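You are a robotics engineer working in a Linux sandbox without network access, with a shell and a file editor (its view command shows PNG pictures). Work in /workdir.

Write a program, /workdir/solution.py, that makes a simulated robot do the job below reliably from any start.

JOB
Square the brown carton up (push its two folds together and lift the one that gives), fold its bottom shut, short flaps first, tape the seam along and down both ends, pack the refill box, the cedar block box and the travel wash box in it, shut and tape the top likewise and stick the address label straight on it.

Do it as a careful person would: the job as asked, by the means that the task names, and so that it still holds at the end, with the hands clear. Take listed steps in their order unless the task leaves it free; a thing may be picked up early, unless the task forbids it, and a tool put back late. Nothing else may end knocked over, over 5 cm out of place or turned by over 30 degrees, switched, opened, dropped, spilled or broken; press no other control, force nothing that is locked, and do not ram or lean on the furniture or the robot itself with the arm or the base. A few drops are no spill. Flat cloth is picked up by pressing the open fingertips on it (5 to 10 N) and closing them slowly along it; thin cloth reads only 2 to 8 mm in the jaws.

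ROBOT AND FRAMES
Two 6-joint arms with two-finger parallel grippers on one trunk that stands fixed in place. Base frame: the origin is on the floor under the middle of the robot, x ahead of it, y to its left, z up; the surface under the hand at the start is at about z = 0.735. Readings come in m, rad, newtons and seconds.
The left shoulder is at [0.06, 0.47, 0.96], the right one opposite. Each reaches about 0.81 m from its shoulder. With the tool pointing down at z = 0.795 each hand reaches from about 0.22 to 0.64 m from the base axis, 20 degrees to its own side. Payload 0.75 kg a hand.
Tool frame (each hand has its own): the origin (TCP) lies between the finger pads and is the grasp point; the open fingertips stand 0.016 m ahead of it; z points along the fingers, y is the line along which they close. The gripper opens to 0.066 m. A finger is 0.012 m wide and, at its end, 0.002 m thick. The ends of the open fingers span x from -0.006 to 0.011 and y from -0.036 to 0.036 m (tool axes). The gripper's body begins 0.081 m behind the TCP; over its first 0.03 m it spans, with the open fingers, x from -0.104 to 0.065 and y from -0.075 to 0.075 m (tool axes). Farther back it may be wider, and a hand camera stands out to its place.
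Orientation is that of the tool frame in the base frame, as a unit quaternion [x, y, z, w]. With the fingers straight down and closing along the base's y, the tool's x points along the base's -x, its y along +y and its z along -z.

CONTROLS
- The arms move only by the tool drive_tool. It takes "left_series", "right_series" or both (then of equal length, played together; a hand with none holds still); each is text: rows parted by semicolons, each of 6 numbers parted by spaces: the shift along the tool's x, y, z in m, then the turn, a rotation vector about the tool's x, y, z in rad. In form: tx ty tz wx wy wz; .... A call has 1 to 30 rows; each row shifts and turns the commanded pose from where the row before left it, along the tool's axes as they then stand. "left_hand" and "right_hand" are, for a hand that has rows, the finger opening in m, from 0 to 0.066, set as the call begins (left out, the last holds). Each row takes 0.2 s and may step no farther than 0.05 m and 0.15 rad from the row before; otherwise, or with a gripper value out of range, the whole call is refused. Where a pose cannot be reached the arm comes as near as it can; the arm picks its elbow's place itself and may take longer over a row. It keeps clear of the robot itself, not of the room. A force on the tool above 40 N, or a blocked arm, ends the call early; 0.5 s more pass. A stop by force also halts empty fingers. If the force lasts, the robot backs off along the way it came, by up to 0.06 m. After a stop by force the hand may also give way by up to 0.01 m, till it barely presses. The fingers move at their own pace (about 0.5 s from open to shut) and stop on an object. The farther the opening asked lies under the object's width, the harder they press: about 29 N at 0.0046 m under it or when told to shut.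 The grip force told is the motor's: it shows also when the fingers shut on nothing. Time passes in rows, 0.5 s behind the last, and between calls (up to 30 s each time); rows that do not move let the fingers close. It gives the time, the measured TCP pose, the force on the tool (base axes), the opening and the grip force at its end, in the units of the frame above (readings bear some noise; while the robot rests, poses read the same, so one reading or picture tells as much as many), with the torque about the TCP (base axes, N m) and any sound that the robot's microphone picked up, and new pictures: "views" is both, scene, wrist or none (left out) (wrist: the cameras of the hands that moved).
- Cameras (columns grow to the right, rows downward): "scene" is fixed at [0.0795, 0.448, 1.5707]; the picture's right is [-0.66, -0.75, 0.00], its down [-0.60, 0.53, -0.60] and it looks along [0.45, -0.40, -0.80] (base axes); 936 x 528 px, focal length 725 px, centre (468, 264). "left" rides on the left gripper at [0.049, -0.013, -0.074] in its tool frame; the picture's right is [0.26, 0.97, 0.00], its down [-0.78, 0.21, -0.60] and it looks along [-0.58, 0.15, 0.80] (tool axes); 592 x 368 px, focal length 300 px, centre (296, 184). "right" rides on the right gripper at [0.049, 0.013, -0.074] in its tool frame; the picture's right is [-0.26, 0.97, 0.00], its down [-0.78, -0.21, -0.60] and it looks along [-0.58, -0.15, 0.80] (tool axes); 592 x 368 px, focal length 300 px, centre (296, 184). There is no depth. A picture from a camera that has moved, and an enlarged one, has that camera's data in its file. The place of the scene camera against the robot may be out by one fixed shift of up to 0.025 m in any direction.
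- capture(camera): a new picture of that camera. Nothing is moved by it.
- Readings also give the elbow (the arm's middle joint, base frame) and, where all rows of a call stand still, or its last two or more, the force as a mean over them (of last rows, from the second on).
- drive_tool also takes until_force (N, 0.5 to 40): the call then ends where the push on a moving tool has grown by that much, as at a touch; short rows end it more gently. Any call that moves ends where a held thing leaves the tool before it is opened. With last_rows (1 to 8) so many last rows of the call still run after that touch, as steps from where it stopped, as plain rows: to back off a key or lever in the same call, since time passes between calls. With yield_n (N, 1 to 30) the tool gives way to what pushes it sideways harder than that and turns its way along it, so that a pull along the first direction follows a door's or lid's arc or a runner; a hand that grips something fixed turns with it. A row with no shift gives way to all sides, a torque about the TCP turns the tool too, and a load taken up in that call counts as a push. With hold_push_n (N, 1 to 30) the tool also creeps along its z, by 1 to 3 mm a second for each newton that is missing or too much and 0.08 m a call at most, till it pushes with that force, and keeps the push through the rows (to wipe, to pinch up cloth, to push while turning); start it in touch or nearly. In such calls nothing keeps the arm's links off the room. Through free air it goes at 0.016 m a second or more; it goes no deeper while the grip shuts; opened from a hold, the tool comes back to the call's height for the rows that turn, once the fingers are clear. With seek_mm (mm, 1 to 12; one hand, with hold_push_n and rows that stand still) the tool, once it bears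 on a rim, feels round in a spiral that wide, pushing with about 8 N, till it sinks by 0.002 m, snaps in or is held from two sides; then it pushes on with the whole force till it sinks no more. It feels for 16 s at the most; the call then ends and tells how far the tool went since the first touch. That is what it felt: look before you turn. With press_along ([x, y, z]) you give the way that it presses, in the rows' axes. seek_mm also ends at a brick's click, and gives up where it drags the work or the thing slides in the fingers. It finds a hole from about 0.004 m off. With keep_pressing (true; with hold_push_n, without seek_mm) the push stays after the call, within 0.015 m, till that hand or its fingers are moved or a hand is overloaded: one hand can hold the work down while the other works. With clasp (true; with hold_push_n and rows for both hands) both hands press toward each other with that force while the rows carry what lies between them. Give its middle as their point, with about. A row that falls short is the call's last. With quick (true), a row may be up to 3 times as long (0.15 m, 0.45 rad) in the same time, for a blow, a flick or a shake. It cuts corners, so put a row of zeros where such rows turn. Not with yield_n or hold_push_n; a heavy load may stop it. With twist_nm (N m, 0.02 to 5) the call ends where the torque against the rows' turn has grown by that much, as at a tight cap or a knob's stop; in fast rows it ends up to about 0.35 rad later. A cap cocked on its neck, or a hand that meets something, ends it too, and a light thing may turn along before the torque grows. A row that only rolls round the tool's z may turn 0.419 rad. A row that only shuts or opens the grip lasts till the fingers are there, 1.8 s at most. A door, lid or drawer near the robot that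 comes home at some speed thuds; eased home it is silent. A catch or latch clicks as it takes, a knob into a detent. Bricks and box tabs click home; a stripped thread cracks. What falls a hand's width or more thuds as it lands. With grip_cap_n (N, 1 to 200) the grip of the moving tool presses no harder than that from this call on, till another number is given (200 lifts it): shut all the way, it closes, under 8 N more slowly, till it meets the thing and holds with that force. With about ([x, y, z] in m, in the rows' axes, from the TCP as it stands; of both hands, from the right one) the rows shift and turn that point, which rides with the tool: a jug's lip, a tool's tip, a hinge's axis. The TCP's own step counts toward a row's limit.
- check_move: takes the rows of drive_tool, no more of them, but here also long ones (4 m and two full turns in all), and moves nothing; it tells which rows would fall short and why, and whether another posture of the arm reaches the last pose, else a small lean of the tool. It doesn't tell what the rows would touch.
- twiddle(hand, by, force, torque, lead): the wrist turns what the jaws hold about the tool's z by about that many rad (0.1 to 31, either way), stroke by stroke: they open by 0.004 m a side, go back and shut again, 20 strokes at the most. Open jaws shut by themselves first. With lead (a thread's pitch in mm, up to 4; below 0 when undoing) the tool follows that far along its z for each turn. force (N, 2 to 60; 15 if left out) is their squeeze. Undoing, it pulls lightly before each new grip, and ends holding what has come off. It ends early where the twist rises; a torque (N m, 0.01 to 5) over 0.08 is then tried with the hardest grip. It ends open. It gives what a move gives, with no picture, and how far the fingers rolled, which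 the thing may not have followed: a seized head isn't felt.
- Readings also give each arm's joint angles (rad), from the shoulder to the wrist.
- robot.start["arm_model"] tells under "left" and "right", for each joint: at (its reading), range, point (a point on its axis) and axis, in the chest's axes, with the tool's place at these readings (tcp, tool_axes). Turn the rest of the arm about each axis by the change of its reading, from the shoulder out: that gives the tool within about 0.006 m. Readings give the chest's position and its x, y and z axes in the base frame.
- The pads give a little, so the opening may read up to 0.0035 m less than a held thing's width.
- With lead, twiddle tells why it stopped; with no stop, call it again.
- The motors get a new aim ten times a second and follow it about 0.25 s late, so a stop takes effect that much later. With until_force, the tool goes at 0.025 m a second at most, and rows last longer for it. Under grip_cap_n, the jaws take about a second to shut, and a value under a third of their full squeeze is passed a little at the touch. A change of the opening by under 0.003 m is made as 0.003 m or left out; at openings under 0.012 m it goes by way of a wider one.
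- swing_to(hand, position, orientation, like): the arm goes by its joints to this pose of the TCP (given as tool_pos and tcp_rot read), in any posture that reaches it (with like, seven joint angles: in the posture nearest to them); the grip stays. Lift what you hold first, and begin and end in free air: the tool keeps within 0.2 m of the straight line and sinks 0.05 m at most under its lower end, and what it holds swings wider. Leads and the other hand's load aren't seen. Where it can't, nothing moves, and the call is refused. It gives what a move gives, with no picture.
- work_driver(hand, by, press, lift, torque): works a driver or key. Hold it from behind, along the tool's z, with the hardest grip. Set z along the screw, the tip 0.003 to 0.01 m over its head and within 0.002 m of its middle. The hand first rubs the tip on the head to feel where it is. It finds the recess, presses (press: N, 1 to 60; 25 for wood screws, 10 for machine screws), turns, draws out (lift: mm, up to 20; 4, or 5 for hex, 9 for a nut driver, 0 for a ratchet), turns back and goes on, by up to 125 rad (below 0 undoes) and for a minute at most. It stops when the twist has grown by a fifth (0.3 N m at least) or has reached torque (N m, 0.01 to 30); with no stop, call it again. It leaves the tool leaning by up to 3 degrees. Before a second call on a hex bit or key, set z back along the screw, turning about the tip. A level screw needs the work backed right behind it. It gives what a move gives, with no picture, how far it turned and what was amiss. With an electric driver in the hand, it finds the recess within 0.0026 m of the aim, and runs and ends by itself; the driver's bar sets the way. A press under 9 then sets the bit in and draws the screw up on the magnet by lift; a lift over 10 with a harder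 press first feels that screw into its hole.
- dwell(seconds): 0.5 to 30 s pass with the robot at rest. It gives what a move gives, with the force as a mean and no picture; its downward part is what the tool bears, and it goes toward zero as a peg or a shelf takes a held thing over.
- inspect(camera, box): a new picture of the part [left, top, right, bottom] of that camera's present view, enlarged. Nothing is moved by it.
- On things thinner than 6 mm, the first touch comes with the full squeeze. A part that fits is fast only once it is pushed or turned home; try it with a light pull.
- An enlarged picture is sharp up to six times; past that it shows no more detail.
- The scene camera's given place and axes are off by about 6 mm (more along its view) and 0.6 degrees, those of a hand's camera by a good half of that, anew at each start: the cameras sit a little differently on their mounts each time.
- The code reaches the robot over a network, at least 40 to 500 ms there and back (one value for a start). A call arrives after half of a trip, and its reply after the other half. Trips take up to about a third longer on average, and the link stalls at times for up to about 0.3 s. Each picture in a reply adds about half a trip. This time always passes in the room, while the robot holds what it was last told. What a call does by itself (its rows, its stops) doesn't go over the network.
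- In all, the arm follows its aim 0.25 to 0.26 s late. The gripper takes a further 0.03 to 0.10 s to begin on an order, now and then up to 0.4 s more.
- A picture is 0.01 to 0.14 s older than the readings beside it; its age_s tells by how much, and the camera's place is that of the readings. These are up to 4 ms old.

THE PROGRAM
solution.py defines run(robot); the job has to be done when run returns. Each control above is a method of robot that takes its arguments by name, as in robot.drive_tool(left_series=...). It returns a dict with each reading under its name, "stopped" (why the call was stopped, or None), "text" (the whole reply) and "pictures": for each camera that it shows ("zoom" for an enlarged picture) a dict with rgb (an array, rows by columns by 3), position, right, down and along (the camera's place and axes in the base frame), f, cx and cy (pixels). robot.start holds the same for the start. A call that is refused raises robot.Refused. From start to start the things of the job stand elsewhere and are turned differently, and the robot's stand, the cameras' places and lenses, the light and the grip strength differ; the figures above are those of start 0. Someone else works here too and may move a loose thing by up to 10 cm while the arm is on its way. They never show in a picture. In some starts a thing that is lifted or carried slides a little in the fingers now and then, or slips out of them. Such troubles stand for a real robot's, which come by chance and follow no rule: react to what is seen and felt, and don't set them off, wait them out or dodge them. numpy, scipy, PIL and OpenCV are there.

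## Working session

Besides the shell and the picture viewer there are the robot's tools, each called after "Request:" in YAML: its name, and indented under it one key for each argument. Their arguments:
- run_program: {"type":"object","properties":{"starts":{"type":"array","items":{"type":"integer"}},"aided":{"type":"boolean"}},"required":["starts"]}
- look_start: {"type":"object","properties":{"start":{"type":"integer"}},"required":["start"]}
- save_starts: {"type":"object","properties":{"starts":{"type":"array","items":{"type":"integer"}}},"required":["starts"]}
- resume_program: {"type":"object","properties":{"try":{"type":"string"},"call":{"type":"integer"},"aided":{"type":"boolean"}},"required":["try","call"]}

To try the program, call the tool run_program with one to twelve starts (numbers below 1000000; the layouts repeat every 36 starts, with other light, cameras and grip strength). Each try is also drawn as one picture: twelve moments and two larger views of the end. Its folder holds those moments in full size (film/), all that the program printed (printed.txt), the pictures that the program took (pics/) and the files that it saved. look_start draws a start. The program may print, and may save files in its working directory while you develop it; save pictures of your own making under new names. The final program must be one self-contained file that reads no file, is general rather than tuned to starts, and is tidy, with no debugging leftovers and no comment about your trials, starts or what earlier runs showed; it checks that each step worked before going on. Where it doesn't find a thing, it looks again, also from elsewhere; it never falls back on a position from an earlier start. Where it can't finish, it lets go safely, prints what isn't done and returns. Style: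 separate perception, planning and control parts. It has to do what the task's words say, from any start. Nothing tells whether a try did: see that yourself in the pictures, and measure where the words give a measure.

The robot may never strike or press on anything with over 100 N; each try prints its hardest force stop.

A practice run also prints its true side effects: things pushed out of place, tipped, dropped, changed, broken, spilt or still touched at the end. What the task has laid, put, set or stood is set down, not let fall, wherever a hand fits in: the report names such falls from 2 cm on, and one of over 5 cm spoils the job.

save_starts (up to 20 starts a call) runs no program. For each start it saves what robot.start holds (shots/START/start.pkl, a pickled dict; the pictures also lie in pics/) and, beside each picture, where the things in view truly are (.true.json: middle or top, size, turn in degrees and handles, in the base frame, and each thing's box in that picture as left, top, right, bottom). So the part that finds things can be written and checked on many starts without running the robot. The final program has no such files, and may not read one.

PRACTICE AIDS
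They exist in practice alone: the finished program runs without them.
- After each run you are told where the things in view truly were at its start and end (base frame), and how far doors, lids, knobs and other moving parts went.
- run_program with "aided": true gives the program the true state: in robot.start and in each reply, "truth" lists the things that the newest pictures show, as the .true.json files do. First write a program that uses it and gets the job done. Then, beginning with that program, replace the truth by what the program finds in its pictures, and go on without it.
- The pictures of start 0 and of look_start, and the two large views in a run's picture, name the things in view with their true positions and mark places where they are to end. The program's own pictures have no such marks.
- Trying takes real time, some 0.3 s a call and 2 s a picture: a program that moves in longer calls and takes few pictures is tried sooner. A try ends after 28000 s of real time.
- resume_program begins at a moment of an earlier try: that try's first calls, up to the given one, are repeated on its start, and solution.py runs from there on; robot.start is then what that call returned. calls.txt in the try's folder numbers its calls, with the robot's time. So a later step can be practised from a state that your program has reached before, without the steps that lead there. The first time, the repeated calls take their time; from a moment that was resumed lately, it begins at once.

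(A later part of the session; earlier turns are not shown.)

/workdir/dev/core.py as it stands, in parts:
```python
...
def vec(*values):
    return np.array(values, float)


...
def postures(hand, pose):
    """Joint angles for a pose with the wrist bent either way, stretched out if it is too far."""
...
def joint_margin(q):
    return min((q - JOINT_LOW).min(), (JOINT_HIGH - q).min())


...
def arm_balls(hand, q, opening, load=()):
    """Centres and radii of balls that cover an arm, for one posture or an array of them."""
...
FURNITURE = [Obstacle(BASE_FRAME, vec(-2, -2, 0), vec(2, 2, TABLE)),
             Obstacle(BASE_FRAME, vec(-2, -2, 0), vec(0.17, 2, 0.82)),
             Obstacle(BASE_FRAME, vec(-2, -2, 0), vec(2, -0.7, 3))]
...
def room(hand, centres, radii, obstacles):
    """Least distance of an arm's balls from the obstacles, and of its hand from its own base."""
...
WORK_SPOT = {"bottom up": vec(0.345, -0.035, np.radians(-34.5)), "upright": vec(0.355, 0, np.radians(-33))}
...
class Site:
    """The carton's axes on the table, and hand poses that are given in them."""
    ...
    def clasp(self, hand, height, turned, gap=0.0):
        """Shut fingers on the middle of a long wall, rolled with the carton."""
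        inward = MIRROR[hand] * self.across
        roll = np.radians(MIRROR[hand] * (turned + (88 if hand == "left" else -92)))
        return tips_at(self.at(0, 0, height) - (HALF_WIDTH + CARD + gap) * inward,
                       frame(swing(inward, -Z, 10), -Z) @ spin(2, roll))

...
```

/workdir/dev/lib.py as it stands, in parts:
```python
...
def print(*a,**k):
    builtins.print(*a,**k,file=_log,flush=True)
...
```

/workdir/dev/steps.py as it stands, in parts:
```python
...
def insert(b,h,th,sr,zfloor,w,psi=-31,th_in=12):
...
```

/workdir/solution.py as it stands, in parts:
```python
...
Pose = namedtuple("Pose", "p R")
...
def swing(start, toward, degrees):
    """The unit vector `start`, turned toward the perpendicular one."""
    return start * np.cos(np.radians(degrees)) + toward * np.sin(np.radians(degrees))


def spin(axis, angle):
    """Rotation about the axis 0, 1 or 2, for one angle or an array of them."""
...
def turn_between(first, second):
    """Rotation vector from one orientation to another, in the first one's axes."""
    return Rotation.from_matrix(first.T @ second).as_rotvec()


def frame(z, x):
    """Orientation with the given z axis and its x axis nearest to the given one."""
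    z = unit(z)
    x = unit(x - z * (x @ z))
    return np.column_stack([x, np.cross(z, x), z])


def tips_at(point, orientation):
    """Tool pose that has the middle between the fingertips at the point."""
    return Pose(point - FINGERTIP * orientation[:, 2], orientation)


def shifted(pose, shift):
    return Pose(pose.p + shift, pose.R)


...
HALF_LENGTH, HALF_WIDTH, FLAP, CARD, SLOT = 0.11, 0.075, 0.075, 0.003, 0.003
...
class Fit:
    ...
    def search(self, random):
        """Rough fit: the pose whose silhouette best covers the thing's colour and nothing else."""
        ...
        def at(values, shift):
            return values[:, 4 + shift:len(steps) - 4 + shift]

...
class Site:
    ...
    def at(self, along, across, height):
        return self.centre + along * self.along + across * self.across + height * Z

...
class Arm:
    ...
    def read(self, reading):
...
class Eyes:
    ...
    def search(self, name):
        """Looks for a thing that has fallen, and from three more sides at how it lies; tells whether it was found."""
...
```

```bash
cd /workdir && sed -n 575,660p runs/107_start466/calls.txt | awk '{printf "%s:%s:%s  ", $1,$2,$4}'; echo; ls runs/107_start466/pics | grep png | awk -F_ '$1>=480' | tr '\n' ' '; cat build.py; cat dev/shim.py | head -150
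```

```text
575:956.0:drive_tool  576:957.1:drive_tool  577:960.5:drive_tool  578:965.2:drive_tool  579:966.2:swing_to  580:967.3:swing_to  581:972.8:drive_tool  582:975.5:drive_tool  583:977.3:drive_tool  584:977.5:capture  585:980.3:drive_tool  586:983.2:drive_tool  587:984.9:drive_tool  588:985.1:capture  589:987.9:drive_tool  590:992.3:drive_tool  591:993.2:drive_tool  592:993.4:capture  593:994.8:drive_tool  594:995.7:drive_tool  595:996.6:drive_tool  596:1002.1:drive_tool  597:1003.0:drive_tool  598:1003.2:capture  599:1008.9:drive_tool  600:1010.6:drive_tool  601:1010.8:capture  602:1016.6:drive_tool  603:1017.6:drive_tool  604:1017.8:capture  605:1018.8:drive_tool  606:1019.7:drive_tool  607:1020.6:drive_tool  608:1022.1:drive_tool  609:1023.2:drive_tool  610:1028.0:drive_tool  611:1029.0:swing_to  612:1029.9:swing_to  613:1037.4:drive_tool  614:1040.1:drive_tool  615:1041.8:drive_tool  616:1042.0:capture  617:1044.7:drive_tool  618:1047.7:drive_tool  619:1049.4:drive_tool  620:1049.6:capture  621:1052.6:drive_tool  622:1056.9:drive_tool  623:1057.8:drive_tool  624:1058.0:capture  625:1059.3:drive_tool  626:1060.3:drive_tool  627:1065.8:drive_tool  628:1066.7:drive_tool  629:1066.9:capture  630:1073.1:drive_tool  631:1074.8:drive_tool  632:1075.0:capture  633:1081.5:drive_tool  634:1082.4:drive_tool  635:1082.6:capture  636:1083.6:drive_tool  637:1084.7:drive_tool  638:1086.2:drive_tool  639:1087.3:drive_tool  640:1090.6:drive_tool  641:1095.3:drive_tool  642:1096.3:swing_to  643:1097.2:swing_to  644:1102.8:drive_tool  645:1105.3:drive_tool  646:1107.0:drive_tool  647:1107.2:capture  648:1110.2:drive_tool  649:1112.9:drive_tool  650:1114.6:drive_tool  651:1114.8:capture  652:1117.8:drive_tool  653:1122.2:drive_tool  654:1123.1:drive_tool  655:1123.3:capture  656:1124.7:drive_tool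  657:1125.7:drive_tool  658:1131.0:drive_tool  659:1132.0:drive_tool  660:1132.2:capture  
481_left.png 502_left.png 505_left.png 508_left.png 514_right.png 517_right.png 520_right.png 535_left.png 536_right.png 550_left.png 554_right.png 560_left.png 577_right.png 582_left.png 601_right.png 606_left.png 614_left.png 620_right.png 623_right.png 626_right.png 640_right.png 644_left.png 648_left.png 654_right.png 657_right.png 660_right.png 673_right.png 677_left.png 681_left.png 686_right.png 689_right.png 693_right.png 705_right.png 709_left.png 713_left.png 718_right.png 722_right.png 726_right.png 739_right.png 743_left.png 747_left.png 753_right.png 757_right.png 760_right.png """build.py final | build.py dev [to=STEP] [resume=RUN:STEP] [test=FILE] [pics=1]"""
import glob,sys,re,os,pickle
def source(upto='z',dev=False):
    s=''.join(open(f).read() for f in sorted(glob.glob('/workdir/src/[a-z]_*.py')) if f.split('/')[-1][0]<=upto).rstrip()+'\n'
    return s if dev else re.sub(r'(?m)^ *dev(_\w+)?\(.*\n','',s)
if __name__=='__main__':
    s=source(); open('/workdir/dev/core.py','w').write(s)
    if sys.argv[1]=='dev':
        o=dict(a.split('=') for a in sys.argv[2:])
        s=source(dev=True)+f'\n\nOPT={o!r}\n'+open('/workdir/dev/shim.py').read()
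        if 'test' in o: s+='\n'+open(o['test']).read()
        if 'resume' in o:
            for r,k in (x.split(':') for x in o['resume'].split(',')): print('resume',r,'call',open(f'/workdir/runs/{r}/state{k}.txt').read())
    open('/workdir/solution.py','w').write(s)
    compile(s,'solution.py','exec'); print('built',len(s.split('\n')),'lines')
# ---- development only ----
import builtins, pickle, os, sys, time, traceback
np.set_printoptions(precision=4,suppress=True,linewidth=220)
_log=open('log.txt','w') if 'runs' in os.getcwd() else None
def log(*a): builtins.print(*a,file=_log,flush=True)
class Spy:
    def __init__(s,robot,n=0):
        s.robot=robot; s.start=robot.start; s.Refused=robot.Refused; s.n=n; s.truth={}; s.t=0; s.take(robot.start)
    def take(s,r):
        s.t=r.get('time',s.t)
        for t in r.get('truth') or []: s.truth[t['name'].replace('brown carton','c')]=dict(t,at=s.n)
    def __getattr__(s,name):
        if name.startswith('__'): raise AttributeError(name)
        def f(**k):
            r=getattr(s.robot,name)(**k); s.n+=1; s.take(r)
            if r.get('stopped') and 'was asked' not in r['stopped']: log('   STOP',s.n,r['stopped'][:90])
            for l in r['text'].split('\n'):
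                if 'reach' in l or ('heard' in l and set(l.split('heard: ')[1].split(', '))!={'rip'}): log('   !!',s.n,l[:170])
            return r
        return f
ALT=[]; SPY=None; JOB=None; FITS=[]
def fmt(v):
    if isinstance(v,dict): return ' '.join(fmt(x) for x in v.values())
    if isinstance(v,(list,tuple)): return ' '.join(fmt(x) for x in v)
    if isinstance(v,np.ndarray): return '['+' '.join(fmt(x) for x in v)+']'
    if isinstance(v,(float,np.floating)): return '%.1f'%(v*1000) if abs(v)<0.45 else '%.3g'%v
    return str(v)
def cstate():
    o=[]
    for n,t in SPY.truth.items():
        if t['at']!=SPY.n: continue
        if n=='c': o.append(f"C{t['centre']} y{t['yaw']:.0f} t{t['tilt']}")
        elif n.startswith('c ') and 'now' in t and abs(t['now'])>0.5 and n not in('c back wall','c right wall'): o.append(''.join(w[0] for w in n.split()[1:])+f"={t['now']:.0f}")
    return ' '.join(sorted(o))
def dev(*a,truth=False):
    if truth and SPY.truth: SPY.capture(camera='scene')
    log(SPY.n,fmt(list(a)),cstate() if truth else '')
def dev_zoom(point,size):
    if SPY.truth:
        JOB.eyes.zoom(block(np.full(3,size),point)); log(SPY.n,'  zoom')
def dev_shot(cam):
    if SPY.truth: SPY.capture(camera=cam); log(SPY.n,'  shot',cam)
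MOT=[]
def dev_motion(arms,r):
    for a in arms: MOT.append((SPY.n,a.hand,a.goal.copy(),a.way.copy(),a.trim.copy(),a.force.copy(),a.motors.copy(),a.payload.weight,a.felt.copy(),bool(r['stopped'])))
def box_truth(name,site):
    if not SPY.truth: return ''
    SPY.capture(camera='scene'); t=SPY.truth.get(name)
    if t is None or t['at']<SPY.n-1: return 'unseen'
    return [site.local(vec(*t['centre'])),'yaw',int(np.degrees(wrap(np.radians(t['yaw'])-site.state[2],np.pi))),'tilt',t['tilt']]
def gun_truth(site):
    if not SPY.truth or 'gun' not in OPT: return ''
    if 'cams' in OPT: SPY.capture(camera='right')
    if 'zoom' in OPT: JOB.eyes.zoom(block(np.full(3,0.24),site.at(0,0,site.top)))
    else: SPY.capture(camera='scene')
    g=SPY.truth['red tape gun']
    if g['at']<SPY.n-2: return 'unseen'
    t=true_state(JOB.world,'carton'); sh=''
    if t is not None: sh=' c(%.0f %.0f %.0f)'%(*(1000*site.local(vec(*t[:2],0))[:2]),np.degrees(wrap(t[2]-site.state[2],np.pi)))
    u=-site.along; ey=site.across; d=vec(*g['centre'])-vec(*g['handles'][0])
    ga=np.arctan2(d@u,-d[2])+np.arctan2(0.017,0.0935); ro=np.arcsin(d@ey/0.0935)
    gx=unit((-Z*np.cos(ga)+u*np.sin(ga))*np.cos(ro)+ey*np.sin(ro)); gy=-u*np.cos(ga)-Z*np.sin(ga)
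    r=site.local(vec(*g['centre'])+0.1415*gx-0.051*gy)-site.top*Z
    return '| gam %.0f roll %.0f tilt %d roller (%.0f %.0f %.0f)'%(np.degrees(ga),np.degrees(ro),g['tilt'],*(1000*r))+sh+(' T%d'%SPY.truth['c']['tilt'] if SPY.truth['c']['tilt']!=90 else '')+' '+' '.join(x for x in cstate().split() if x[:3] in (('bbf','fbf') if site.stance!='upright' else ('btf','ftf')) and x[-2:]!='90')
def dev_fit(w,name,fit,u,share): FITS.append((name,fit,u,share))
TN={'flat carton':'c','leaflet':'carton leaflet','gun':'red tape gun','label':'address label'}
def true_state(w,name):
    T=SPY.truth; fresh=lambda k: k in T and T[k]['at']==SPY.n
    if name=='carton' and w.carton.stance!='lying':
        for a,b in (('c','c back wall'),('c front top flap','c back top flap'),('c front bottom flap','c back bottom flap'),('c left wall','c right wall')):
            if fresh(a) and fresh(b):
                k='pivot' if 'flap' in a else 'centre'; A,B=vec(*T[a].get(k,T[a]['centre'])),vec(*T[b].get(k,T[b]['centre']))
                return np.r_[(A+B)[:2]/2,np.radians(T['c']['yaw']) if fresh('c') else bearing(B-A) if 'left' in a else w.estimate[name][2]]
        return None
    k='c' if name=='carton' else TN.get(name,name)
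    if fresh(k): return np.r_[T[k]['centre'][:2],np.radians(T[k]['yaw']+90*(name=='label'))]
def dev_seen(w,view,names,found):
    o=[]
    for n in names:
        f=[x for x in FITS if x[0]==n]
        if not f: continue
        t=true_state(w,n) if n in found else None; e=''
        if t is not None: d=w.estimate[n][:3]-t; e='(%.0f %.0f %.0f)'%(d[0]*1000,d[1]*1000,np.degrees(wrap(d[2],np.pi)))
        if n=='carton' and n in found: e+=' '+str(np.degrees(w.estimate[n][3:]).round().astype(int))
        o.append(f"{n[:3]}{'' if n in found else '?'}{'*'*(len(f)-1)} {max(x[3] for x in f):.2f}{e}")
    log(SPY.n,'  see',view.camera[0],' '.join(o) or f'none {list(names)[:1]}')
    if FITS and _log:
        sys.path.insert(0,'/workdir/dev'); im=np.clip(view.rgb,0,255).astype(np.uint8).copy()
        for n,fit,u,share in FITS:
            for part in np.split(fit.corners(u)[0],fit.cuts): cv2.polylines(im,[cv2.convexHull(np.clip(part,-9e3,9e3).astype(np.int32))],True,(0,255,0) if n in found else (255,0,255),1)
        os.makedirs('fits',exist_ok=True); cv2.imwrite(f'fits/{SPY.n:04d}_{view.camera}.jpg',im[...,::-1])
    FITS.clear()
class Pk(pickle.Pickler):
    def persistent_id(s,o):
        if o is SPY: return 'SPY'
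        if isinstance(o,type) and globals().get(o.__name__) is o: return o.__name__
class Un(pickle.Unpickler):
    def persistent_load(s,k): return globals()[k]
STEP=[0]
def save(tag,first):
    if _log: Pk(open(f'state{tag}.pkl','wb')).dump((JOB,SPY.n,SPY.truth,SPY.start['pictures'],first)); open(f'state{tag}.txt','w').write(str(SPY.n))
def dev_trouble(t):
    log('TROUBLE',SPY.n,'step',STEP[0],t,[f.name for f in traceback.extract_tb(sys.exc_info()[2])][1:6]); print('TROUBLE step',STEP[0],'call',SPY.n,t[:80])
def dev_save():
    if SPY.truth:
        SPY.capture(camera='scene')
        log(SPY.n,'  after',cstate(),[(n,t['centre'],t['yaw'],t['tilt']) for n,t in SPY.truth.items() if t['at']==SPY.n and TN.get('gun')*('gun' in JOB.world.sought)==n or n in JOB.world.sought])
    JOB._t=SPY.t; save(f'T{SPY.n}',STEP[0])
def run(robot):
    global SPY,JOB
    SPY=Spy(robot); first=0
    if 'resume' in OPT:
        def miss(e): return sum(np.abs(np.delete(robot.start[h+'_joint angles'],2)-e[1][0].arms[h].motors).sum() for h in HANDS)+abs(robot.start['time']-getattr(e[1][0],'_t',robot.start['time']))
        k,(JOB,SPY.n,tr,pics,*rest)=min(((k,Un(open(f'/workdir/runs/{r}/state{k}.pkl','rb')).load()) for r,k in (x.split(':') for x in OPT['resume'].split(','))),key=miss)
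        first=rest[0] if rest else int(k)+1; SPY.truth=dict(tr,**SPY.truth); SPY.start=dict(SPY.start,pictures=pics)
        again=k[0]=='T'
        for a,v in vars(Job(SPY)).items(): JOB.__dict__.setdefault(a,v)
    else: JOB=Job(SPY); again=False
    steps=JOB.steps()
    if 'test' in globals(): steps=test(JOB,steps)
    if 'tries' in OPT: Job.ATTEMPTS=int(OPT['tries'])
    for k,(name,step) in list(enumerate(steps))[first:min(int(OPT.get('to',99))+1,first+int(OPT.get('n',99)))]:
        t=time.process_time(); STEP[0]=k
        if again and k==first:
            step=(lambda step,once=[1]: lambda: (once and once.pop() and JOB.look_again(),step()))(step)
        try:
            try: trouble=JOB.attempt(step)
            finally: _log and pickle.dump(MOT,open('motion.pkl','wb'))
        except Exception as e:
            log('CRASH',k,name,repr(e),traceback.format_exc()[-900:]); print('CRASH',k,name,repr(e)); return
        if trouble: log('FAILED',k,name,trouble); print('FAILED',k,name,trouble); return
        log(f'=== {k} {name} done: call {SPY.n} t {SPY.t:.0f} cpu {time.process_time()-t:.0f}')
        JOB._t=SPY.t; save(k,k+1)
    print('ALL DONE')
def dev_guess(w,view,gs,final=True):
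    if not final:
        ALT.append(gs[0]); return
    if ALT and gs: gs=gs+[g for g in sorted(ALT,key=lambda g:-g.share) if getattr(g.thing,'rest',0)!=getattr(gs[0].thing,'rest',0)][:1]
    ALT.clear()
    if not gs: log(SPY.n,'  guess none'); FITS.clear(); return
    n=gs[0].thing.name; t=SPY.truth.get(TN.get(n,n))
    log(SPY.n,'  guess',' | '.join('%s %.2f %s'%(getattr(g.thing,'rest',getattr(g.thing,'stance','')),g.share,(g.estimate[n][:6]*vec(1000,1000,57.3,57.3,57.3,1000)).round().astype(int)) for g in gs[:3]),'T',t and (t['centre'],t['yaw'],t['tilt']))
    if _log:
        im=np.clip(view.rgb,0,255).astype(np.uint8).copy(); g=gs[0]; pose=w.camera_pose(view,g.estimate)
        for part in g.thing.parts(g.estimate[n]): cv2.polylines(im,[cv2.convexHull(np.clip(view.project(pose,part)[0],-9e3,9e3).astype(np.int32))],True,(0,255,0),1)
        os.makedirs('fits',exist_ok=True); cv2.imwrite(f'fits/{SPY.n:04d}_guess.jpg',im[...,::-1])
    FITS.clear()
def dev_right(*a): pass
```

```bash
cd /workdir && sed -n 110,200p src/e_poses.py; sed -n 1,75p src/d_plan.py; for f in runs/09[0-9]_*/log.txt runs/10*/log.txt; do awk -v f=$(basename $(dirname $f)) '/^===/{s=$2+1} / centre /{print f, "step", s, $0}' $f; done | awk '{print $3}' | sort -n | uniq -c;  for f in runs/09[0-9]_*/log.txt runs/10*/log.txt; do awk -v f=$(basename $(dirname $f)) '/^===/{s=$2+1} / centre /{ if (s==6||s==11||s==7||s==10||s==5) print f, "step", s, $0}' $f; done | cut -c1-100
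```

```text
    def fold_finger(self, hand, along, height, tilt=25):
        """On a fold of the flat carton: the shut left fingers, or the outer one of the open right hand."""
        inward = -MIRROR[hand] * self.along
        spread = WIDE_OPEN / 2 * swing(inward, Z, tilt) * (hand == "right")
        return tips_at(self.at(along, 0, height) + spread, chisel(inward, tilt, -X))

    def flap_pinch(self, hinge, pitch, lean=28):
        """On the middle of a long flap that points to the robot at a pitch of 0, and up at 90."""
        to_hinge = swing(self.across, -Z, pitch)
        return Pose(hinge - 0.053 * to_hinge, frame(swing(to_hinge, self.along, lean), -self.along))

    def short_flap_pad(self, hand, angle, radius, gap, tilt, opening):
        """The pad of the outer finger on the outside of a short flap that is folded by `angle`."""
        inward = -MIRROR[hand] * self.along
        pad = (self.at(MIRROR[hand] * (HALF_LENGTH + CARD / 2), 0, self.short_hinge)
               + radius * swing(Z, inward, angle) + gap * swing(-inward, Z, angle))
        return tips_at(pad + opening / 2 * swing(inward, Z, tilt), self.over_end(hand, tilt))

    def over_end(self, hand, tilt):
        return chisel(-MIRROR[hand] * self.along, tilt, -MIRROR[hand] * self.across, 13 * (hand == "right"))

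    def astride_end(self, hand, inset, height):
        """The open fingers astride an end wall."""
        tips = self.at(MIRROR[hand] * (HALF_LENGTH + CARD / 2 - inset), 0.012, self.short_hinge + height)
        return tips_at(tips, self.over_end(hand, 0))

    def end_pinch(self, side, angle):
        """On the near end of the front (-1) or back (1) long flap, which is folded by `angle`."""
        flap = swing(Z, -side * self.across, angle)
        tips = self.at(0.021 - HALF_LENGTH, side * (HALF_WIDTH + CARD / 2), self.long_hinge) + 0.05 * flap
        return tips_at(tips, frame(swing(-flap, self.along, 67), flap))

    def long_flap_press(self, side, angle, height=0.0):
        """The shut right fingers on the front (-1) or back (1) long flap."""
        inward = -side * self.across
        tips = (self.at(0.03, side * HALF_WIDTH, self.long_hinge + height) + 0.055 * swing(Z, inward, angle)
                + CARD * swing(-inward, Z, angle))
        return tips_at(tips, chisel(self.across, 12, self.along, 5))

    def astride_seam(self, along, across, height, lean=35):
        """The left hand from the near end, one finger on each long flap."""
        return tips_at(self.at(along, across, self.top + height), frame(swing(-Z, self.along, lean), self.along))

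    def side_hold(self, along, across, height):
        """The left hand from behind the carton, out of the tape gun's way."""
        return tips_at(self.at(along, across, self.top + height), frame(swing(-Z, -self.across, 45), Z))

    def roller(self, gun, along, across, height, lean, roll):
        """The hand that holds the gun, by its roller's place; the handle leans back by `lean`, aside by `roll`."""
        forward, back = swing(-Z, -self.along, lean), swing(self.along, -Z, lean)
        orientation = turn(np.radians(roll) * back) @ frame(np.cross(forward, back), forward) @ gun.R.T
        roller = self.at(along, across, self.top + height)
        return Pose(roller - orientation @ (gun.p + gun.R @ GUN_ROLLER), orientation)

    def clasp(self, hand, height, turned, gap=0.0):
        """Shut fingers on the middle of a long wall, rolled with the carton."""
        inward = MIRROR[hand] * self.across
        roll = np.radians(MIRROR[hand] * (turned + (88 if hand == "left" else -92)))
        return tips_at(self.at(0, 0, height) - (HALF_WIDTH + CARD + gap) * inward,
                       frame(swing(inward, -Z, 10), -Z) @ spin(2, roll))

    def inside(self, slew, lean, along, height):
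        """The left hand along the open carton's diagonal, given by the middle of the gripper's rail."""
        orientation = slanted(swing(self.along, -self.across, slew), lean)
        return Pose(self.at(along, 0, height) + 0.091 * orientation[:, 2], orientation)

    def label_hold(self, hold, along, height):
        """The right hand with the label over the front flap; it is centred at an `along` of zero."""
        tips = self.at(along + LABEL_SIZE[0] / 2 - LABEL_DEPTH, LABEL_ACROSS, self.top + height)
        return tips_at(tips, frame(swing(-self.along, -Z, 28), hold.side * self.across))


class Layout:
    """Decides where the things have to lie for the work, and how to take them."""

    def __init__(self, world, planner):
        self.world, self.estimate, self.planner = world, world.estimate, planner

    def others(self, *names):
        return [self.world.corners(name) for name in sorted(self.world.known.difference(names))]

    def gun_place(self, home):
        """The place nearest to its home where the gun can be taken beside the standing carton."""
        stance = "upright" if self.world.carton.stance == "upright" else "bottom up"
        obstacles = self.planner.obstacles(["gun", "carton"]) + [Site(WORK_SPOT[stance], stance).solid()]
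        gun, others = tape_gun(), self.others("gun", "carton", "flat carton")
        shifts = itertools.product(np.arange(-0.06, 0.061, 0.01), np.arange(-0.1, 0.011, 0.01),
                                   np.radians(np.arange(-15, 16, 5)))
        for shift in sorted(shifts, key=lambda shift: np.linalg.norm(vec(1, 1, 0.15) * shift)):
            state = home + shift
# ----------------------------------------------------------------------------
# Planning: free ways for the arms, and places to look from
# ----------------------------------------------------------------------------
Obstacle = namedtuple("Obstacle", "pose low high")
BASE_FRAME = Pose(np.zeros(3), np.eye(3))
FURNITURE = [Obstacle(BASE_FRAME, vec(-2, -2, 0), vec(2, 2, TABLE)),
             Obstacle(BASE_FRAME, vec(-2, -2, 0), vec(0.17, 2, 0.82)),
             Obstacle(BASE_FRAME, vec(-2, -2, 0), vec(2, -0.7, 3))]
SOUGHT_HEIGHT = {"leaflet": 0.27, "carton": 0.28, "gun": 0.11}
TABLE_PATCH = block(vec(0.2, 0.26, 0))[::2]
JOINT_COST = vec(1.5, 1.5, 1.2, 0.6, 0.8, 0.4)
HAND_CAMERA = {hand: Pose(vec(0.049, 0.013 * side, -0.074),
                          frame(vec(-0.58, -0.15 * side, 0.8), vec(-0.26 * side, 0.97, 0)))
               for hand, side in MIRROR.items()}


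def joint_line(start, end, step):
    count = int(np.abs((end - start) * JOINT_COST).max() / step) + 1
    return np.linspace(start, end, count + 1)


def around(pose, corners):
    local = (corners - pose.p) @ pose.R
    return Obstacle(pose, local.min(0), local.max(0))


def room(hand, centres, radii, obstacles):
    """Least distance of an arm's balls from the obstacles, and of its hand from its own base."""
    centres, radii = centres[..., 2:, :], radii[2:]
    base = np.linalg.norm(centres - SHOULDER[hand] + 0.06 * Z, axis=-1) - 0.1
    gaps = [np.where(np.arange(len(radii)) > 7, base, 1)]
    for pose, low, high in obstacles:
        local = (centres - pose.p) @ pose.R
        outside = np.maximum(low - local, local - high)
        gaps.append(np.linalg.norm(np.maximum(outside, 0), axis=-1) + np.minimum(outside.max(-1), 0))
    return (np.min(gaps, 0) - radii).min(-1)


class Planner:
    def __init__(self, world, arms):
        self.world, self.arms = world, arms
        self.random = np.random.default_rng(2)

    def obstacles(self, ignore):
        found = list(FURNITURE)
        for name, region in self.world.sought.items():
            height = SOUGHT_HEIGHT.get(name, 0.08)
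            found.append(Obstacle(BASE_FRAME, *np.c_[region.x, region.y, (0, TABLE + height)]))
        for name in sorted(self.world.known.difference(ignore)):
            pose, corners = self.world.place(name), self.world.corners(name)
            if name == "leaflet":
                face = Pose((corners[0] + corners[2]) / 2, frame(corners[1] - corners[0], pose.R[:, 0]))
                found.append(Obstacle(face, vec(-0.21, 0, 0), vec(0.21, 0.3, 0.297)))
            elif name == "gun":
                found += [around(pose, pose.p + part @ pose.R.T) for part in self.world.things[name].pieces]
            else:
                found.append(around(pose, corners))
        return found

    def clearance(self, hand, joints, ignore=(), opening=None):
        """Least distance of an arm, and of what it holds, from everything else, for each posture."""
        arm, other = self.arms[hand], self.arms[OTHER[hand]]
        centres, radii = arm_balls(hand, np.atleast_2d(joints), opening or arm.opening, arm.held)
        others, sizes = arm_balls(other.hand, other.joints, other.opening, other.held)
        apart = (np.linalg.norm(centres[:, :, None] - others, axis=-1) - sizes).min(-1) - radii
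        return np.minimum(room(hand, centres, radii, self.obstacles(ignore)), apart.min(-1) - 0.01)

    def can_take(self, hand, pose, opening, obstacles, margin=0.003):
        """Whether an arm by itself can comfortably take a pose."""
        joints = postures(hand, pose)[0]
        return (reach(hand, pose) < 0.593 and joint_margin(joints) > 0.1 and joints[4] > 0.25
                and room(hand, *arm_balls(hand, joints, opening), obstacles) > margin)

    def over_table(self, hand, joints):
        """How far what a hand holds keeps from the table's edges, where it could fall to the floor."""
      6 5
     18 6
      4 7
      8 8
     25 10
     32 11
      1 14
      1 929
090_start1 step 7 403 centre [-3.6 13.0 -11.8] 
090_start1 step 11 703 centre [-3.5 14.0 22.8] 
090_start10 step 5 202 centre [-13.7 5.3 18.4] 
090_start10 step 6 283 centre [9.8 8.2 -10.8] 
090_start10 step 11 687 centre [1.5 20.2 18.4] 
090_start18 step 6 246 centre [11.2 6.2 32.4] 
090_start18 step 6 452 centre [10.8 -9.5 -17.9] 
090_start19 step 5 188 centre [-12.7 1.3 27.7] 
090_start19 step 6 271 centre [14.1 11.3 22.3] 
090_start19 step 10 609 centre [0.6 13.1 38.1] 
090_start19 step 11 685 centre [4.9 17.4 -0.6] 
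090_start2 step 5 220 centre [6.4 -10.7 23.4] 
090_start2 step 11 668 centre [6.2 13.4 78.3] 
090_start21 step 6 260 centre [7.3 14.1 36.7] 
090_start21 step 10 600 centre [0.2 13.5 85.6] 
090_start3 step 11 631 centre [6.0 6.1 122.7] 
090_start4 step 7 570 centre [-19.3 22.3 -73.5] 
090_start4 step 11 866 centre [11.2 14.0 68.8] 
090_start7 step 10 613 centre [2.9 4.0 95.2] 
090_start8 step 10 558 centre [-3.3 9.5 68.0] 
092_start216 step 11 650 centre [11.8 3.6 147.1] 
092_start221 step 10 565 centre [2.0 13.3 66.9] 
092_start222 step 10 551 centre [-1.3 8.6 70.0] 
092_start222 step 11 1016 centre [0.6 13.0 -20.8] 
092_start222 step 11 1846 centre [-6.8 10.2 -24.3] 
092_start225 step 10 567 centre [-6.5 11.4 35.7] 
092_start227 step 5 192 centre [-12.8 14.7 3.7] 
092_start227 step 6 282 centre [12.2 12.7 -39.8] 
092_start227 step 10 791 centre [2.1 14.0 50.6] 
092_start228 step 6 261 centre [10.8 7.4 8.5] 
092_start228 step 10 862 centre [2.1 14.3 66.2] 
092_start230 step 10 593 centre [5.6 10.9 31.4] 
092_start230 step 11 670 centre [5.0 11.7 20.0] 
092_start231 step 5 192 centre [-4.2 -9.3 46.0] 
092_start231 step 6 277 centre [12.9 12.8 8.9] 
092_start231 step 10 606 centre [4.1 8.2 70.1] 
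092_start231 step 11 694 centre [-0.1 12.0 18.1] 
092_start232 step 6 300 centre [9.4 6.8 32.4] 
092_start232 step 6 469 centre [0.8 5.6 -79.9] 
092_start232 step 7 628 centre [-0.3 8.1 -63.7] 
092_start232 step 11 914 centre [7.1 3.3 150.8] 
092_start233 step 6 302 centre [4.8 10.2 40.7] 
092_start233 step 11 703 centre [7.5 15.2 20.3] 
092_start236 step 11 591 centre [0.8 15.1 19.9] 
092_start238 step 10 552 centre [1.1 2.5 114.2] 
092_start238 step 11 636 centre [4.0 3.1 74.3] 
099_start275 step 6 236 centre [13.5 4.0 45.5] 
099_start275 step 10 560 centre [7.8 11.9 37.5] 
099_start275 step 11 644 centre [7.7 17.0 32.1] 
099_start276 step 6 278 centre [5.8 -3.4 68.2] 
099_start276 step 7 423 centre [6.2 6.0 -60.2] 
099_start276 step 10 616 centre [-4.1 9.8 81.4] 
099_start276 step 11 691 centre [-0.2 8.6 87.0] 
099_start278 step 6 260 centre [-10.8 6.2 29.0] 
099_start278 step 11 647 centre [0.4 9.0 71.8] 
099_start279 step 11 732 centre [11.8 4.6 67.9] 
099_start280 step 10 552 centre [-1.9 7.5 91.2] 
099_start281 step 10 619 centre [-1.7 8.3 59.4] 
099_start282 step 11 661 centre [2.0 21.8 46.3] 
099_start283 step 10 567 centre [-5.1 6.2 95.9] 
099_start283 step 11 647 centre [3.8 10.3 33.7] 
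099_start284 step 5 375 centre [12.7 -20.8 -30.6] 
099_start284 step 6 603 centre [11.5 10.0 -31.0] 
099_start284 step 10 934 centre [3.4 8.9 79.9] 
099_start285 step 6 264 centre [3.5 9.7 54.3] 
099_start285 step 11 681 centre [6.6 14.1 57.7] 
099_start285 step 11 1521 centre [-5.9 12.3 -38.1] 
099_start285 step 11 2420 centre [-6.4 11.6 -36.9] 
099_start285 step 11 3107 centre [-5.8 10.9 -37.9] 
099_start286 step 11 560 centre [0.6 15.3 114.9] 
099_start287 step 10 741 centre [-6.9 7.9 71.5] 
101_start285 step 11 654 centre [9.5 21.2 81.9] 
101_start361 step 6 278 centre [9.9 9.5 33.2] 
101_start361 step 11 676 centre [6.2 25.0 34.7] 
101_start367 step 11 886 centre [-0.5 12.1 97.3] 
101_start378 step 10 545 centre [0.9 -0.2 87.0] 
101_start378 step 11 629 centre [9.3 2.0 92.6] 
101_start396 step 10 594 centre [-0.4 6.1 73.9] 
101_start401 step 10 556 centre [2.4 12.0 42.4] 
101_start402 step 10 563 centre [-0.6 3.6 92.8] 
101_start405 step 10 570 centre [4.8 7.9 91.1] 
101_start407 step 6 244 centre [-1.3 11.4 37.7] 
101_start407 step 10 570 centre [1.5 15.7 60.9] 
101_start407 step 11 648 centre [4.4 13.4 19.3] 
101_start410 step 11 738 centre [4.0 15.9 -11.2] 
```

```bash
cd /workdir && cat tmp/sheet.py; python3 tmp/sheet.py tmp/s1.png 4 400 runs/107_start466/pics/{550_left,554_right,560_left,577_right,582_left,601_right,606_left,614_left,620_right,623_right,626_right,640_right}.png
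```

```text
import sys
from PIL import Image, ImageDraw
def sheet(files,out,cols=3,w=624,labels=None):
    ims=[Image.open(f).convert('RGB') for f in files]
    h=max(int(im.height*w/im.width) for im in ims)
    rows=(len(ims)+cols-1)//cols
    S=Image.new('RGB',(cols*w,rows*h))
    for i,im in enumerate(ims):
        t=im.resize((w,int(im.height*w/im.width)),Image.LANCZOS)
        d=ImageDraw.Draw(t); d.text((4,4),labels[i] if labels else files[i][-28:],fill=(255,255,0))
        S.paste(t,((i%cols)*w,(i//cols)*h))
    S.save(out)
if __name__=='__main__':
    out=sys.argv[1]; cols=int(sys.argv[2]); w=int(sys.argv[3])
    sheet(sys.argv[4:],out,cols,w)
```

View /workdir/tmp/s1.png

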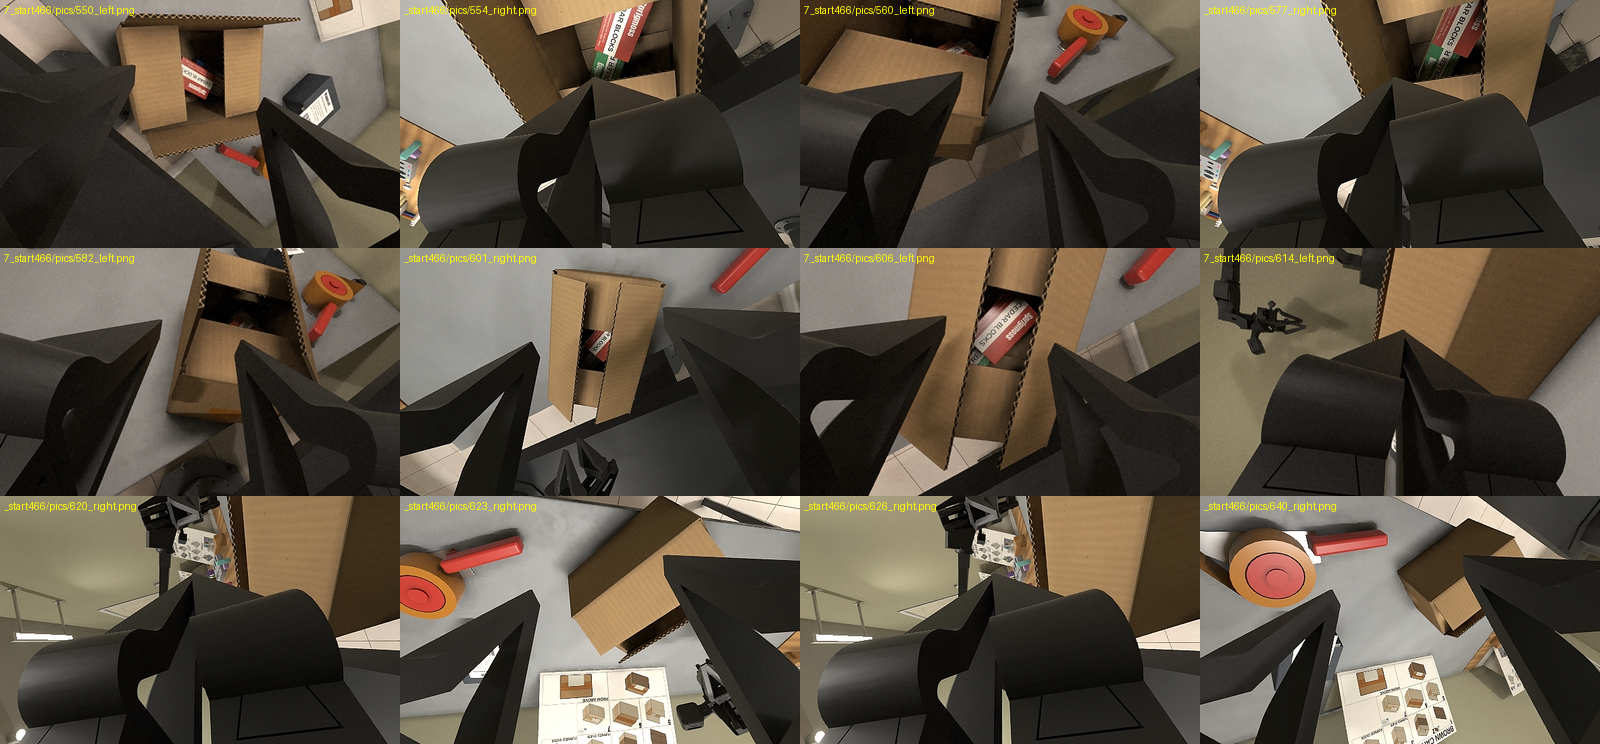

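```bash
cd /workdir && cat > tmp/c1.py <<'E'
import sys; sys.path.insert(0,'/workdir/dev')
from core import *
np.set_printoptions(precision=3,suppress=True,linewidth=200)
W=WORK_SPOT['upright']
for name,d in (('spot',(0,0,0)),('216 ok',(11.8,3.6,147)),('232 ok',(7.1,3.3,151)),('286 ok',(0.6,15.3,115)),('285 ok',(9.5,21.2,82)),('361 ok',(6.2,25,35)),('466',(5,17,157)),('worse',(15,25,200))):
    s=Site(W-vec(*d)/1000,'upright')
    o=[]
    for h,g in ((s.top+0.11,0.03),(s.top-0.025,0.018),(s.top-0.025,0)):
        p=s.clasp('right',h,0,g); q=postures('right',p)[1]
        c,r=arm_balls('right',q,0)
        o.append((round(float(room('right',c,r,FURNITURE[1:2])),3),round(float(joint_margin(q)),2)))
    print(name,o,q,p.p)
E
python3 tmp/c1.py; sed -n '/^def arm_balls/,/^def /p' src/*.py; grep -n "JOINT_LOW\b.*=\|JOINT_HIGH.*=" src/a_base.py
```

```text
spot [(0.113, 0.59), (0.016, 0.56), (0.016, 0.61)] [ 1.027  0.573  2.395  0.034 -1.222 -1.612] [ 0.304 -0.079  0.85 ]
216 ok [(0.101, 0.6), (0.008, 0.55), (0.013, 0.6)] [ 1.22   0.573  2.394  0.389 -1.234 -1.673] [ 0.281 -0.074  0.85 ]
232 ok [(0.102, 0.61), (0.01, 0.56), (0.014, 0.61)] [ 1.208  0.575  2.386  0.381 -1.227 -1.674] [ 0.286 -0.073  0.85 ]
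286 ok [(0.105, 0.56), (0.015, 0.53), (0.016, 0.58)] [ 1.129  0.567  2.427  0.258 -1.253 -1.644] [ 0.295 -0.088  0.85 ]
285 ok [(0.104, 0.52), (0.014, 0.5), (0.016, 0.55)] [ 1.113  0.561  2.467  0.206 -1.284 -1.629] [ 0.288 -0.095  0.85 ]
361 ok [(0.105, 0.51), (0.016, 0.48), (0.016, 0.54)] [ 1.038  0.559  2.479  0.08  -1.293 -1.614] [ 0.295 -0.102  0.85 ]
466 [(0.102, 0.57), (0.011, 0.53), (0.015, 0.58)] [ 1.187  0.567  2.426  0.362 -1.257 -1.659] [ 0.287 -0.087  0.85 ]
worse [(0.099, 0.55), (-0.004, 0.51), (0.009, 0.55)] [ 1.259  0.563  2.447  0.478 -1.28  -1.667] [ 0.274 -0.092  0.85 ]
def arm_balls(hand, q, opening, load=()):
    """Centres and radii of balls that cover an arm, for one posture or an array of them."""
    elbow, wrist, tool = chain(hand, q)
    finger = FINGER_BALLS + vec(0, opening / 2, 0, 0)
    local = np.vstack([HAND_BALLS, finger, finger * vec(1, -1, 1, 1), np.reshape(load, (-1, 4))])
    links = [SHOULDER[hand] + (elbow - SHOULDER[hand]) * t for t in (0, 0.25, 0.5, 0.75, 1)]
    links += [elbow + (wrist - elbow) * t for t in (0.17, 0.33, 0.5, 0.67, 0.83)]
    on_hand = tool.p[..., None, :] + local[:, :3] @ np.swapaxes(tool.R, -1, -2)
    radii = np.r_[0.08, 0.06, 0.06, 0.06, 0.065, 0.055, 0.05, 0.04, 0.04, 0.04, local[:, 3]]
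    return np.concatenate([np.stack(links, -2), on_hand], -2), radii


def finger_wedges(opening, margin=0.0):
28:JOINT_LOW = np.array([-3.054, -1.815, 0.035, -3.054, -1.8326, -3.054])
29:JOINT_HIGH = np.array([3.054, 1.2217, 3.1067, 3.054, 2.199, 3.054])
```

```bash
cd /workdir && cat > tmp/t_cm.py <<'E'

def run(robot):
    np.set_printoptions(precision=3, suppress=True, linewidth=200)
    s = robot.start
    now = Pose(vec(*s["right_tool_pos"]), Rotation.from_quat(s["right_tcp_rot"]).as_matrix())
    print("right at", now.p, "z", now.R[:, 2], "x", now.R[:, 0], s["right_joint angles"])
    def rows(poses):
        poses = [now] + poses
        return "; ".join(" ".join(f"{v:.6f}" for v in np.r_[(b.p - a.p) @ a.R, turn_between(a.R, b.R)]) for a, b in zip(poses, poses[1:]))
    r = robot.check_move(right_series=rows([shifted(now, -0.01 * k * Z) for k in range(1, 18)]))
    print(r["text"][:900])
    out = []
    import pickle
    for x, y, yaw in ((0.355, 0, -33), (0.35, -0.017, -42), (0.34, -0.025, -45), (0.33, -0.03, -50), (0.33, 0, -40)):
        site = Site(vec(x, y, np.radians(yaw)), "upright")
        for pitch, slew, roll in ((10, 0, 0), (14, 0, 0), (20, 0, 0), (10, 5, 0), (10, 9, 0), (10, 0, 90), (10, 0, 45), (10, 0, 180)):
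            inward = swing(site.across, -site.along, slew)
            R = frame(swing(inward, -Z, pitch), -Z) @ spin(2, np.radians(roll - 92))
            top = tips_at(site.at(0, -(HALF_WIDTH + CARD + 0.018), 0.2), R)
            poses = [top] + [shifted(top, -0.005 * k * Z) for k in range(8, 30)]
            t = robot.check_move(right_series=rows(poses))["text"]
            m = re.search(r"[Rr]ows? (\d+)", t)
            out.append((x, y, yaw, pitch, slew, roll, t))
            print(x, y, yaw, pitch, slew, roll, "first short height", m and round(0.2 - 0.005 * (int(m.group(1)) + 6), 3))
    pickle.dump(out, open("cm.pkl", "wb"))
E
python3 build.py final >/dev/null; python3 - <<'E'
s=open('/workdir/solution.py').read()
open('/workdir/solution.py','w').write(s+open('/workdir/tmp/t_cm.py').read())
E
python3 -c "import ast;ast.parse(open('/workdir/solution.py').read())"
```

```text
(no output)
```

Request:
resume_program:
  try: "107_start466"
  call: 607
  aided: true

```text
start 466: the program ran to its end; ended at 1029 s after 41 calls; force stops 0; side effects: none; picture: runs/108_start466/film.png
truly, at the start (base frame, m): brown carton middle [0.435, 0.07, 0.737], turned -90.0 degrees; refill box middle [0.346, 0.349, 0.755], turned -59.0 degrees; brown carton inside top [0.375, 0.07, 0.813], turned -90.0 degrees; cedar block box middle [0.476, 0.377, 0.75], turned 119.0 degrees; travel wash box middle [0.627, 0.299, 0.752], turned 154.0 degrees; address label middle [0.565, -0.325, 0.81], turned -90.0 degrees; brown carton back bottom flap middle [0.331, -0.08, 0.746], turned to 0.0 degrees (shut 90.0, open 0.0); brown carton left wall middle [0.435, 0.105, 0.743], turned to 2.0 degrees (shut 90.0, open 0.0); brown carton left bottom flap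 middle [0.335, 0.105, 0.743], turned to 0.0 degrees (shut 90.0, open 0.0); brown carton right bottom flap middle [0.335, -0.115, 0.739], turned to -0.0 degrees (shut 90.0, open 0.0); brown carton left top flap middle [0.535, 0.105, 0.743], turned to 0.0 degrees (shut 90.0, open 0.0); brown carton front bottom flap middle [0.331, 0.07, 0.737], turned to 0.0 degrees (shut 90.0, open 0.0); brown carton back wall middle [0.435, -0.08, 0.746], turned to 178.0 degrees (shut 90.0, open 0.0); brown carton right wall middle [0.435, -0.115, 0.739], turned to 2.0 degrees (shut 90.0, open 0.0); brown carton front top flap middle [0.539, 0.07, 0.737], turned to 0.0 degrees (shut 90.0, open 0.0); brown carton back top flap middle [0.539, -0.08, 0.746], turned to 0.0 degrees (shut 90.0, open 0.0)
truly, at the end (base frame, m): brown carton middle [0.3, -0.073, 0.802], turned 138.0 degrees; refill box middle [0.326, 0.033, 0.763], turned -71.0 degrees; cedar block box middle [0.345, -0.025, 0.795], turned 107.0 degrees; travel wash box middle [0.375, -0.065, 0.76], turned 107.0 degrees; address label middle [0.565, -0.325, 0.81], turned -90.0 degrees; brown carton back top flap middle [0.378, 0.024, 0.893], turned to 48.5 degrees (shut 90.0, open 0.0); brown carton front top flap middle [0.319, -0.052, 0.893], turned to 49.0 degrees (shut 90.0, open 0.0); brown carton back wall middle [0.397, 0.046, 0.802], turned to 92.6 degrees (shut 90.0, open 0.0); brown carton right top flap middle [0.294, 0.036, 0.864], turned to 90.2 degrees (shut 90.0, open 0.0); brown carton left top flap middle [0.402, -0.064, 0.865], turned to 88.7 degrees (shut 90.0, open 0.0); brown carton left wall middle [0.432, -0.088, 0.802], turned to 87.4 degrees (shut 90.0, open 0.0); red tape gun middle [0.383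, -0.366, 0.764], turned -69.0 degrees; carton leaflet middle [0.814, -0.005, 0.868], turned -90.0 degrees; label feeder middle [0.591, -0.325, 0.772], turned -90.0 degrees
truly, parts that move: brown carton back bottom flap turns from 90 (shut) to 0 (open) degrees: 0 at the start, -9.7 to 90.4 on the way, 90.1 at the end; brown carton left wall turns from 90 (shut) to 0 (open) degrees: 2 at the start, 2 to 135 on the way, 87.4 at the end; brown carton left bottom flap turns from 90 (shut) to 0 (open) degrees: 0 at the start, 0 to 160.6 on the way, 89.8 at the end; brown carton right bottom flap turns from 90 (shut) to 0 (open) degrees: -0 at the start, -0 to 161.3 on the way, 89.8 at the end; brown carton left top flap turns from 90 (shut) to 0 (open) degrees: 0 at the start, 0 to 157.7 on the way, 88.7 at the end; brown carton front bottom flap turns from 90 (shut) to 0 (open) degrees: 0 at the start, -3.8 to 90.4 on the way, 90.1 at the end; brown carton back wall turns from 90 (shut) to 0 (open) degrees: 178 at the start, 45 to 178 on the way, 92.6 at the end; brown carton right wall turns from 90 (shut) to 0 (open) degrees: 2 at the start, 2 to 135 on the way, 87.4 at the end
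right at [ 0.245 -0.089  0.987] z [ 0.588  0.793 -0.157] x [ 0.805 -0.593  0.024] [1.276, -0.012, 0.0, 2.525, 0.464, -0.833, -1.864]
right hand would fall short: row 10, 11, 12, 13, 14, 15, 16, 17 (row 10: the arm would meet the robot's body; short by 0.01 m and 0.0 rad; no clear posture reaches the last pose from here; it does with the tool turned by [-0.279, 0.262, 0.367] rad about the base axes)
0.355 0 -33 10 0 0 first short height 0.1
0.355 0 -33 14 0 0 first short height 0.09
0.355 0 -33 20 0 0 first short height 0.08
0.355 0 -33 10 5 0 first short height 0.1
0.355 0 -33 10 9 0 first short height 0.1
0.355 0 -33 10 0 90 first short height 0.075
0.355 0 -33 10 0 45 first short height 0.075
0.355 0 -33 10 0 180 first short height 0.07
0.35 -0.017 -42 10 0 0 first short height 0.1
0.35 -0.017 -42 14 0 0 first short height 0.09
0.35 -0.017 -42 20 0 0 first short height 0.08
0.35 -0.017 -42 10 5 0 first short height 0.1
0.35 -0.017 -42 10 9 0 first short height 0.1
0.35 -0.017 -42 10 0 90 first short height 0.1
0.35 -0.017 -42 10 0 45 first short height 0.135
0.35 -0.017 -42 10 0 180 first short height 0.165
0.34 -0.025 -45 10 0 0 first short height 0.15
0.34 -0.025 -45 14 0 0 first short height 0.14
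0.34 -0.025 -45 20 0 0 first short height 0.13
0.34 -0.025 -45 10 5 0 first short height 0.125
0.34 -0.025 -45 10 9 0 first short height 0.1
0.34 -0.025 -45 10 0 90 first short height 0.105
0.34 -0.025 -45 10 0 45 first short height 0.145
0.34 -0.025 -45 10 0 180 first short height 0.165
0.33 -0.03 -50 10 0 0 first short height 0.155
0.33 -0.03 -50 14 0 0 first short height 0.145
0.33 -0.03 -50 20 0 0 first short height 0.135
0.33 -0.03 -50 10 5 0 first short height 0.155
0.33 -0.03 -50 10 9 0 first short height 0.155
0.33 -0.03 -50 10 0 90 first short height 0.14
0.33 -0.03 -50 10 0 45 first short height 0.145
0.33 -0.03 -50 10 0 180 first short height 0.165
0.33 0 -40 10 0 0 first short height 0.15
0.33 0 -40 14 0 0 first short height 0.14
0.33 0 -40 20 0 0 first short height 0.13
0.33 0 -40 10 5 0 first short height 0.1
0.33 0 -40 10 9 0 first short height 0.1
0.33 0 -40 10 0 90 first short height 0.1
0.33 0 -40 10 0 45 first short height 0.145
0.33 0 -40 10 0 180 first short height 0.115
```

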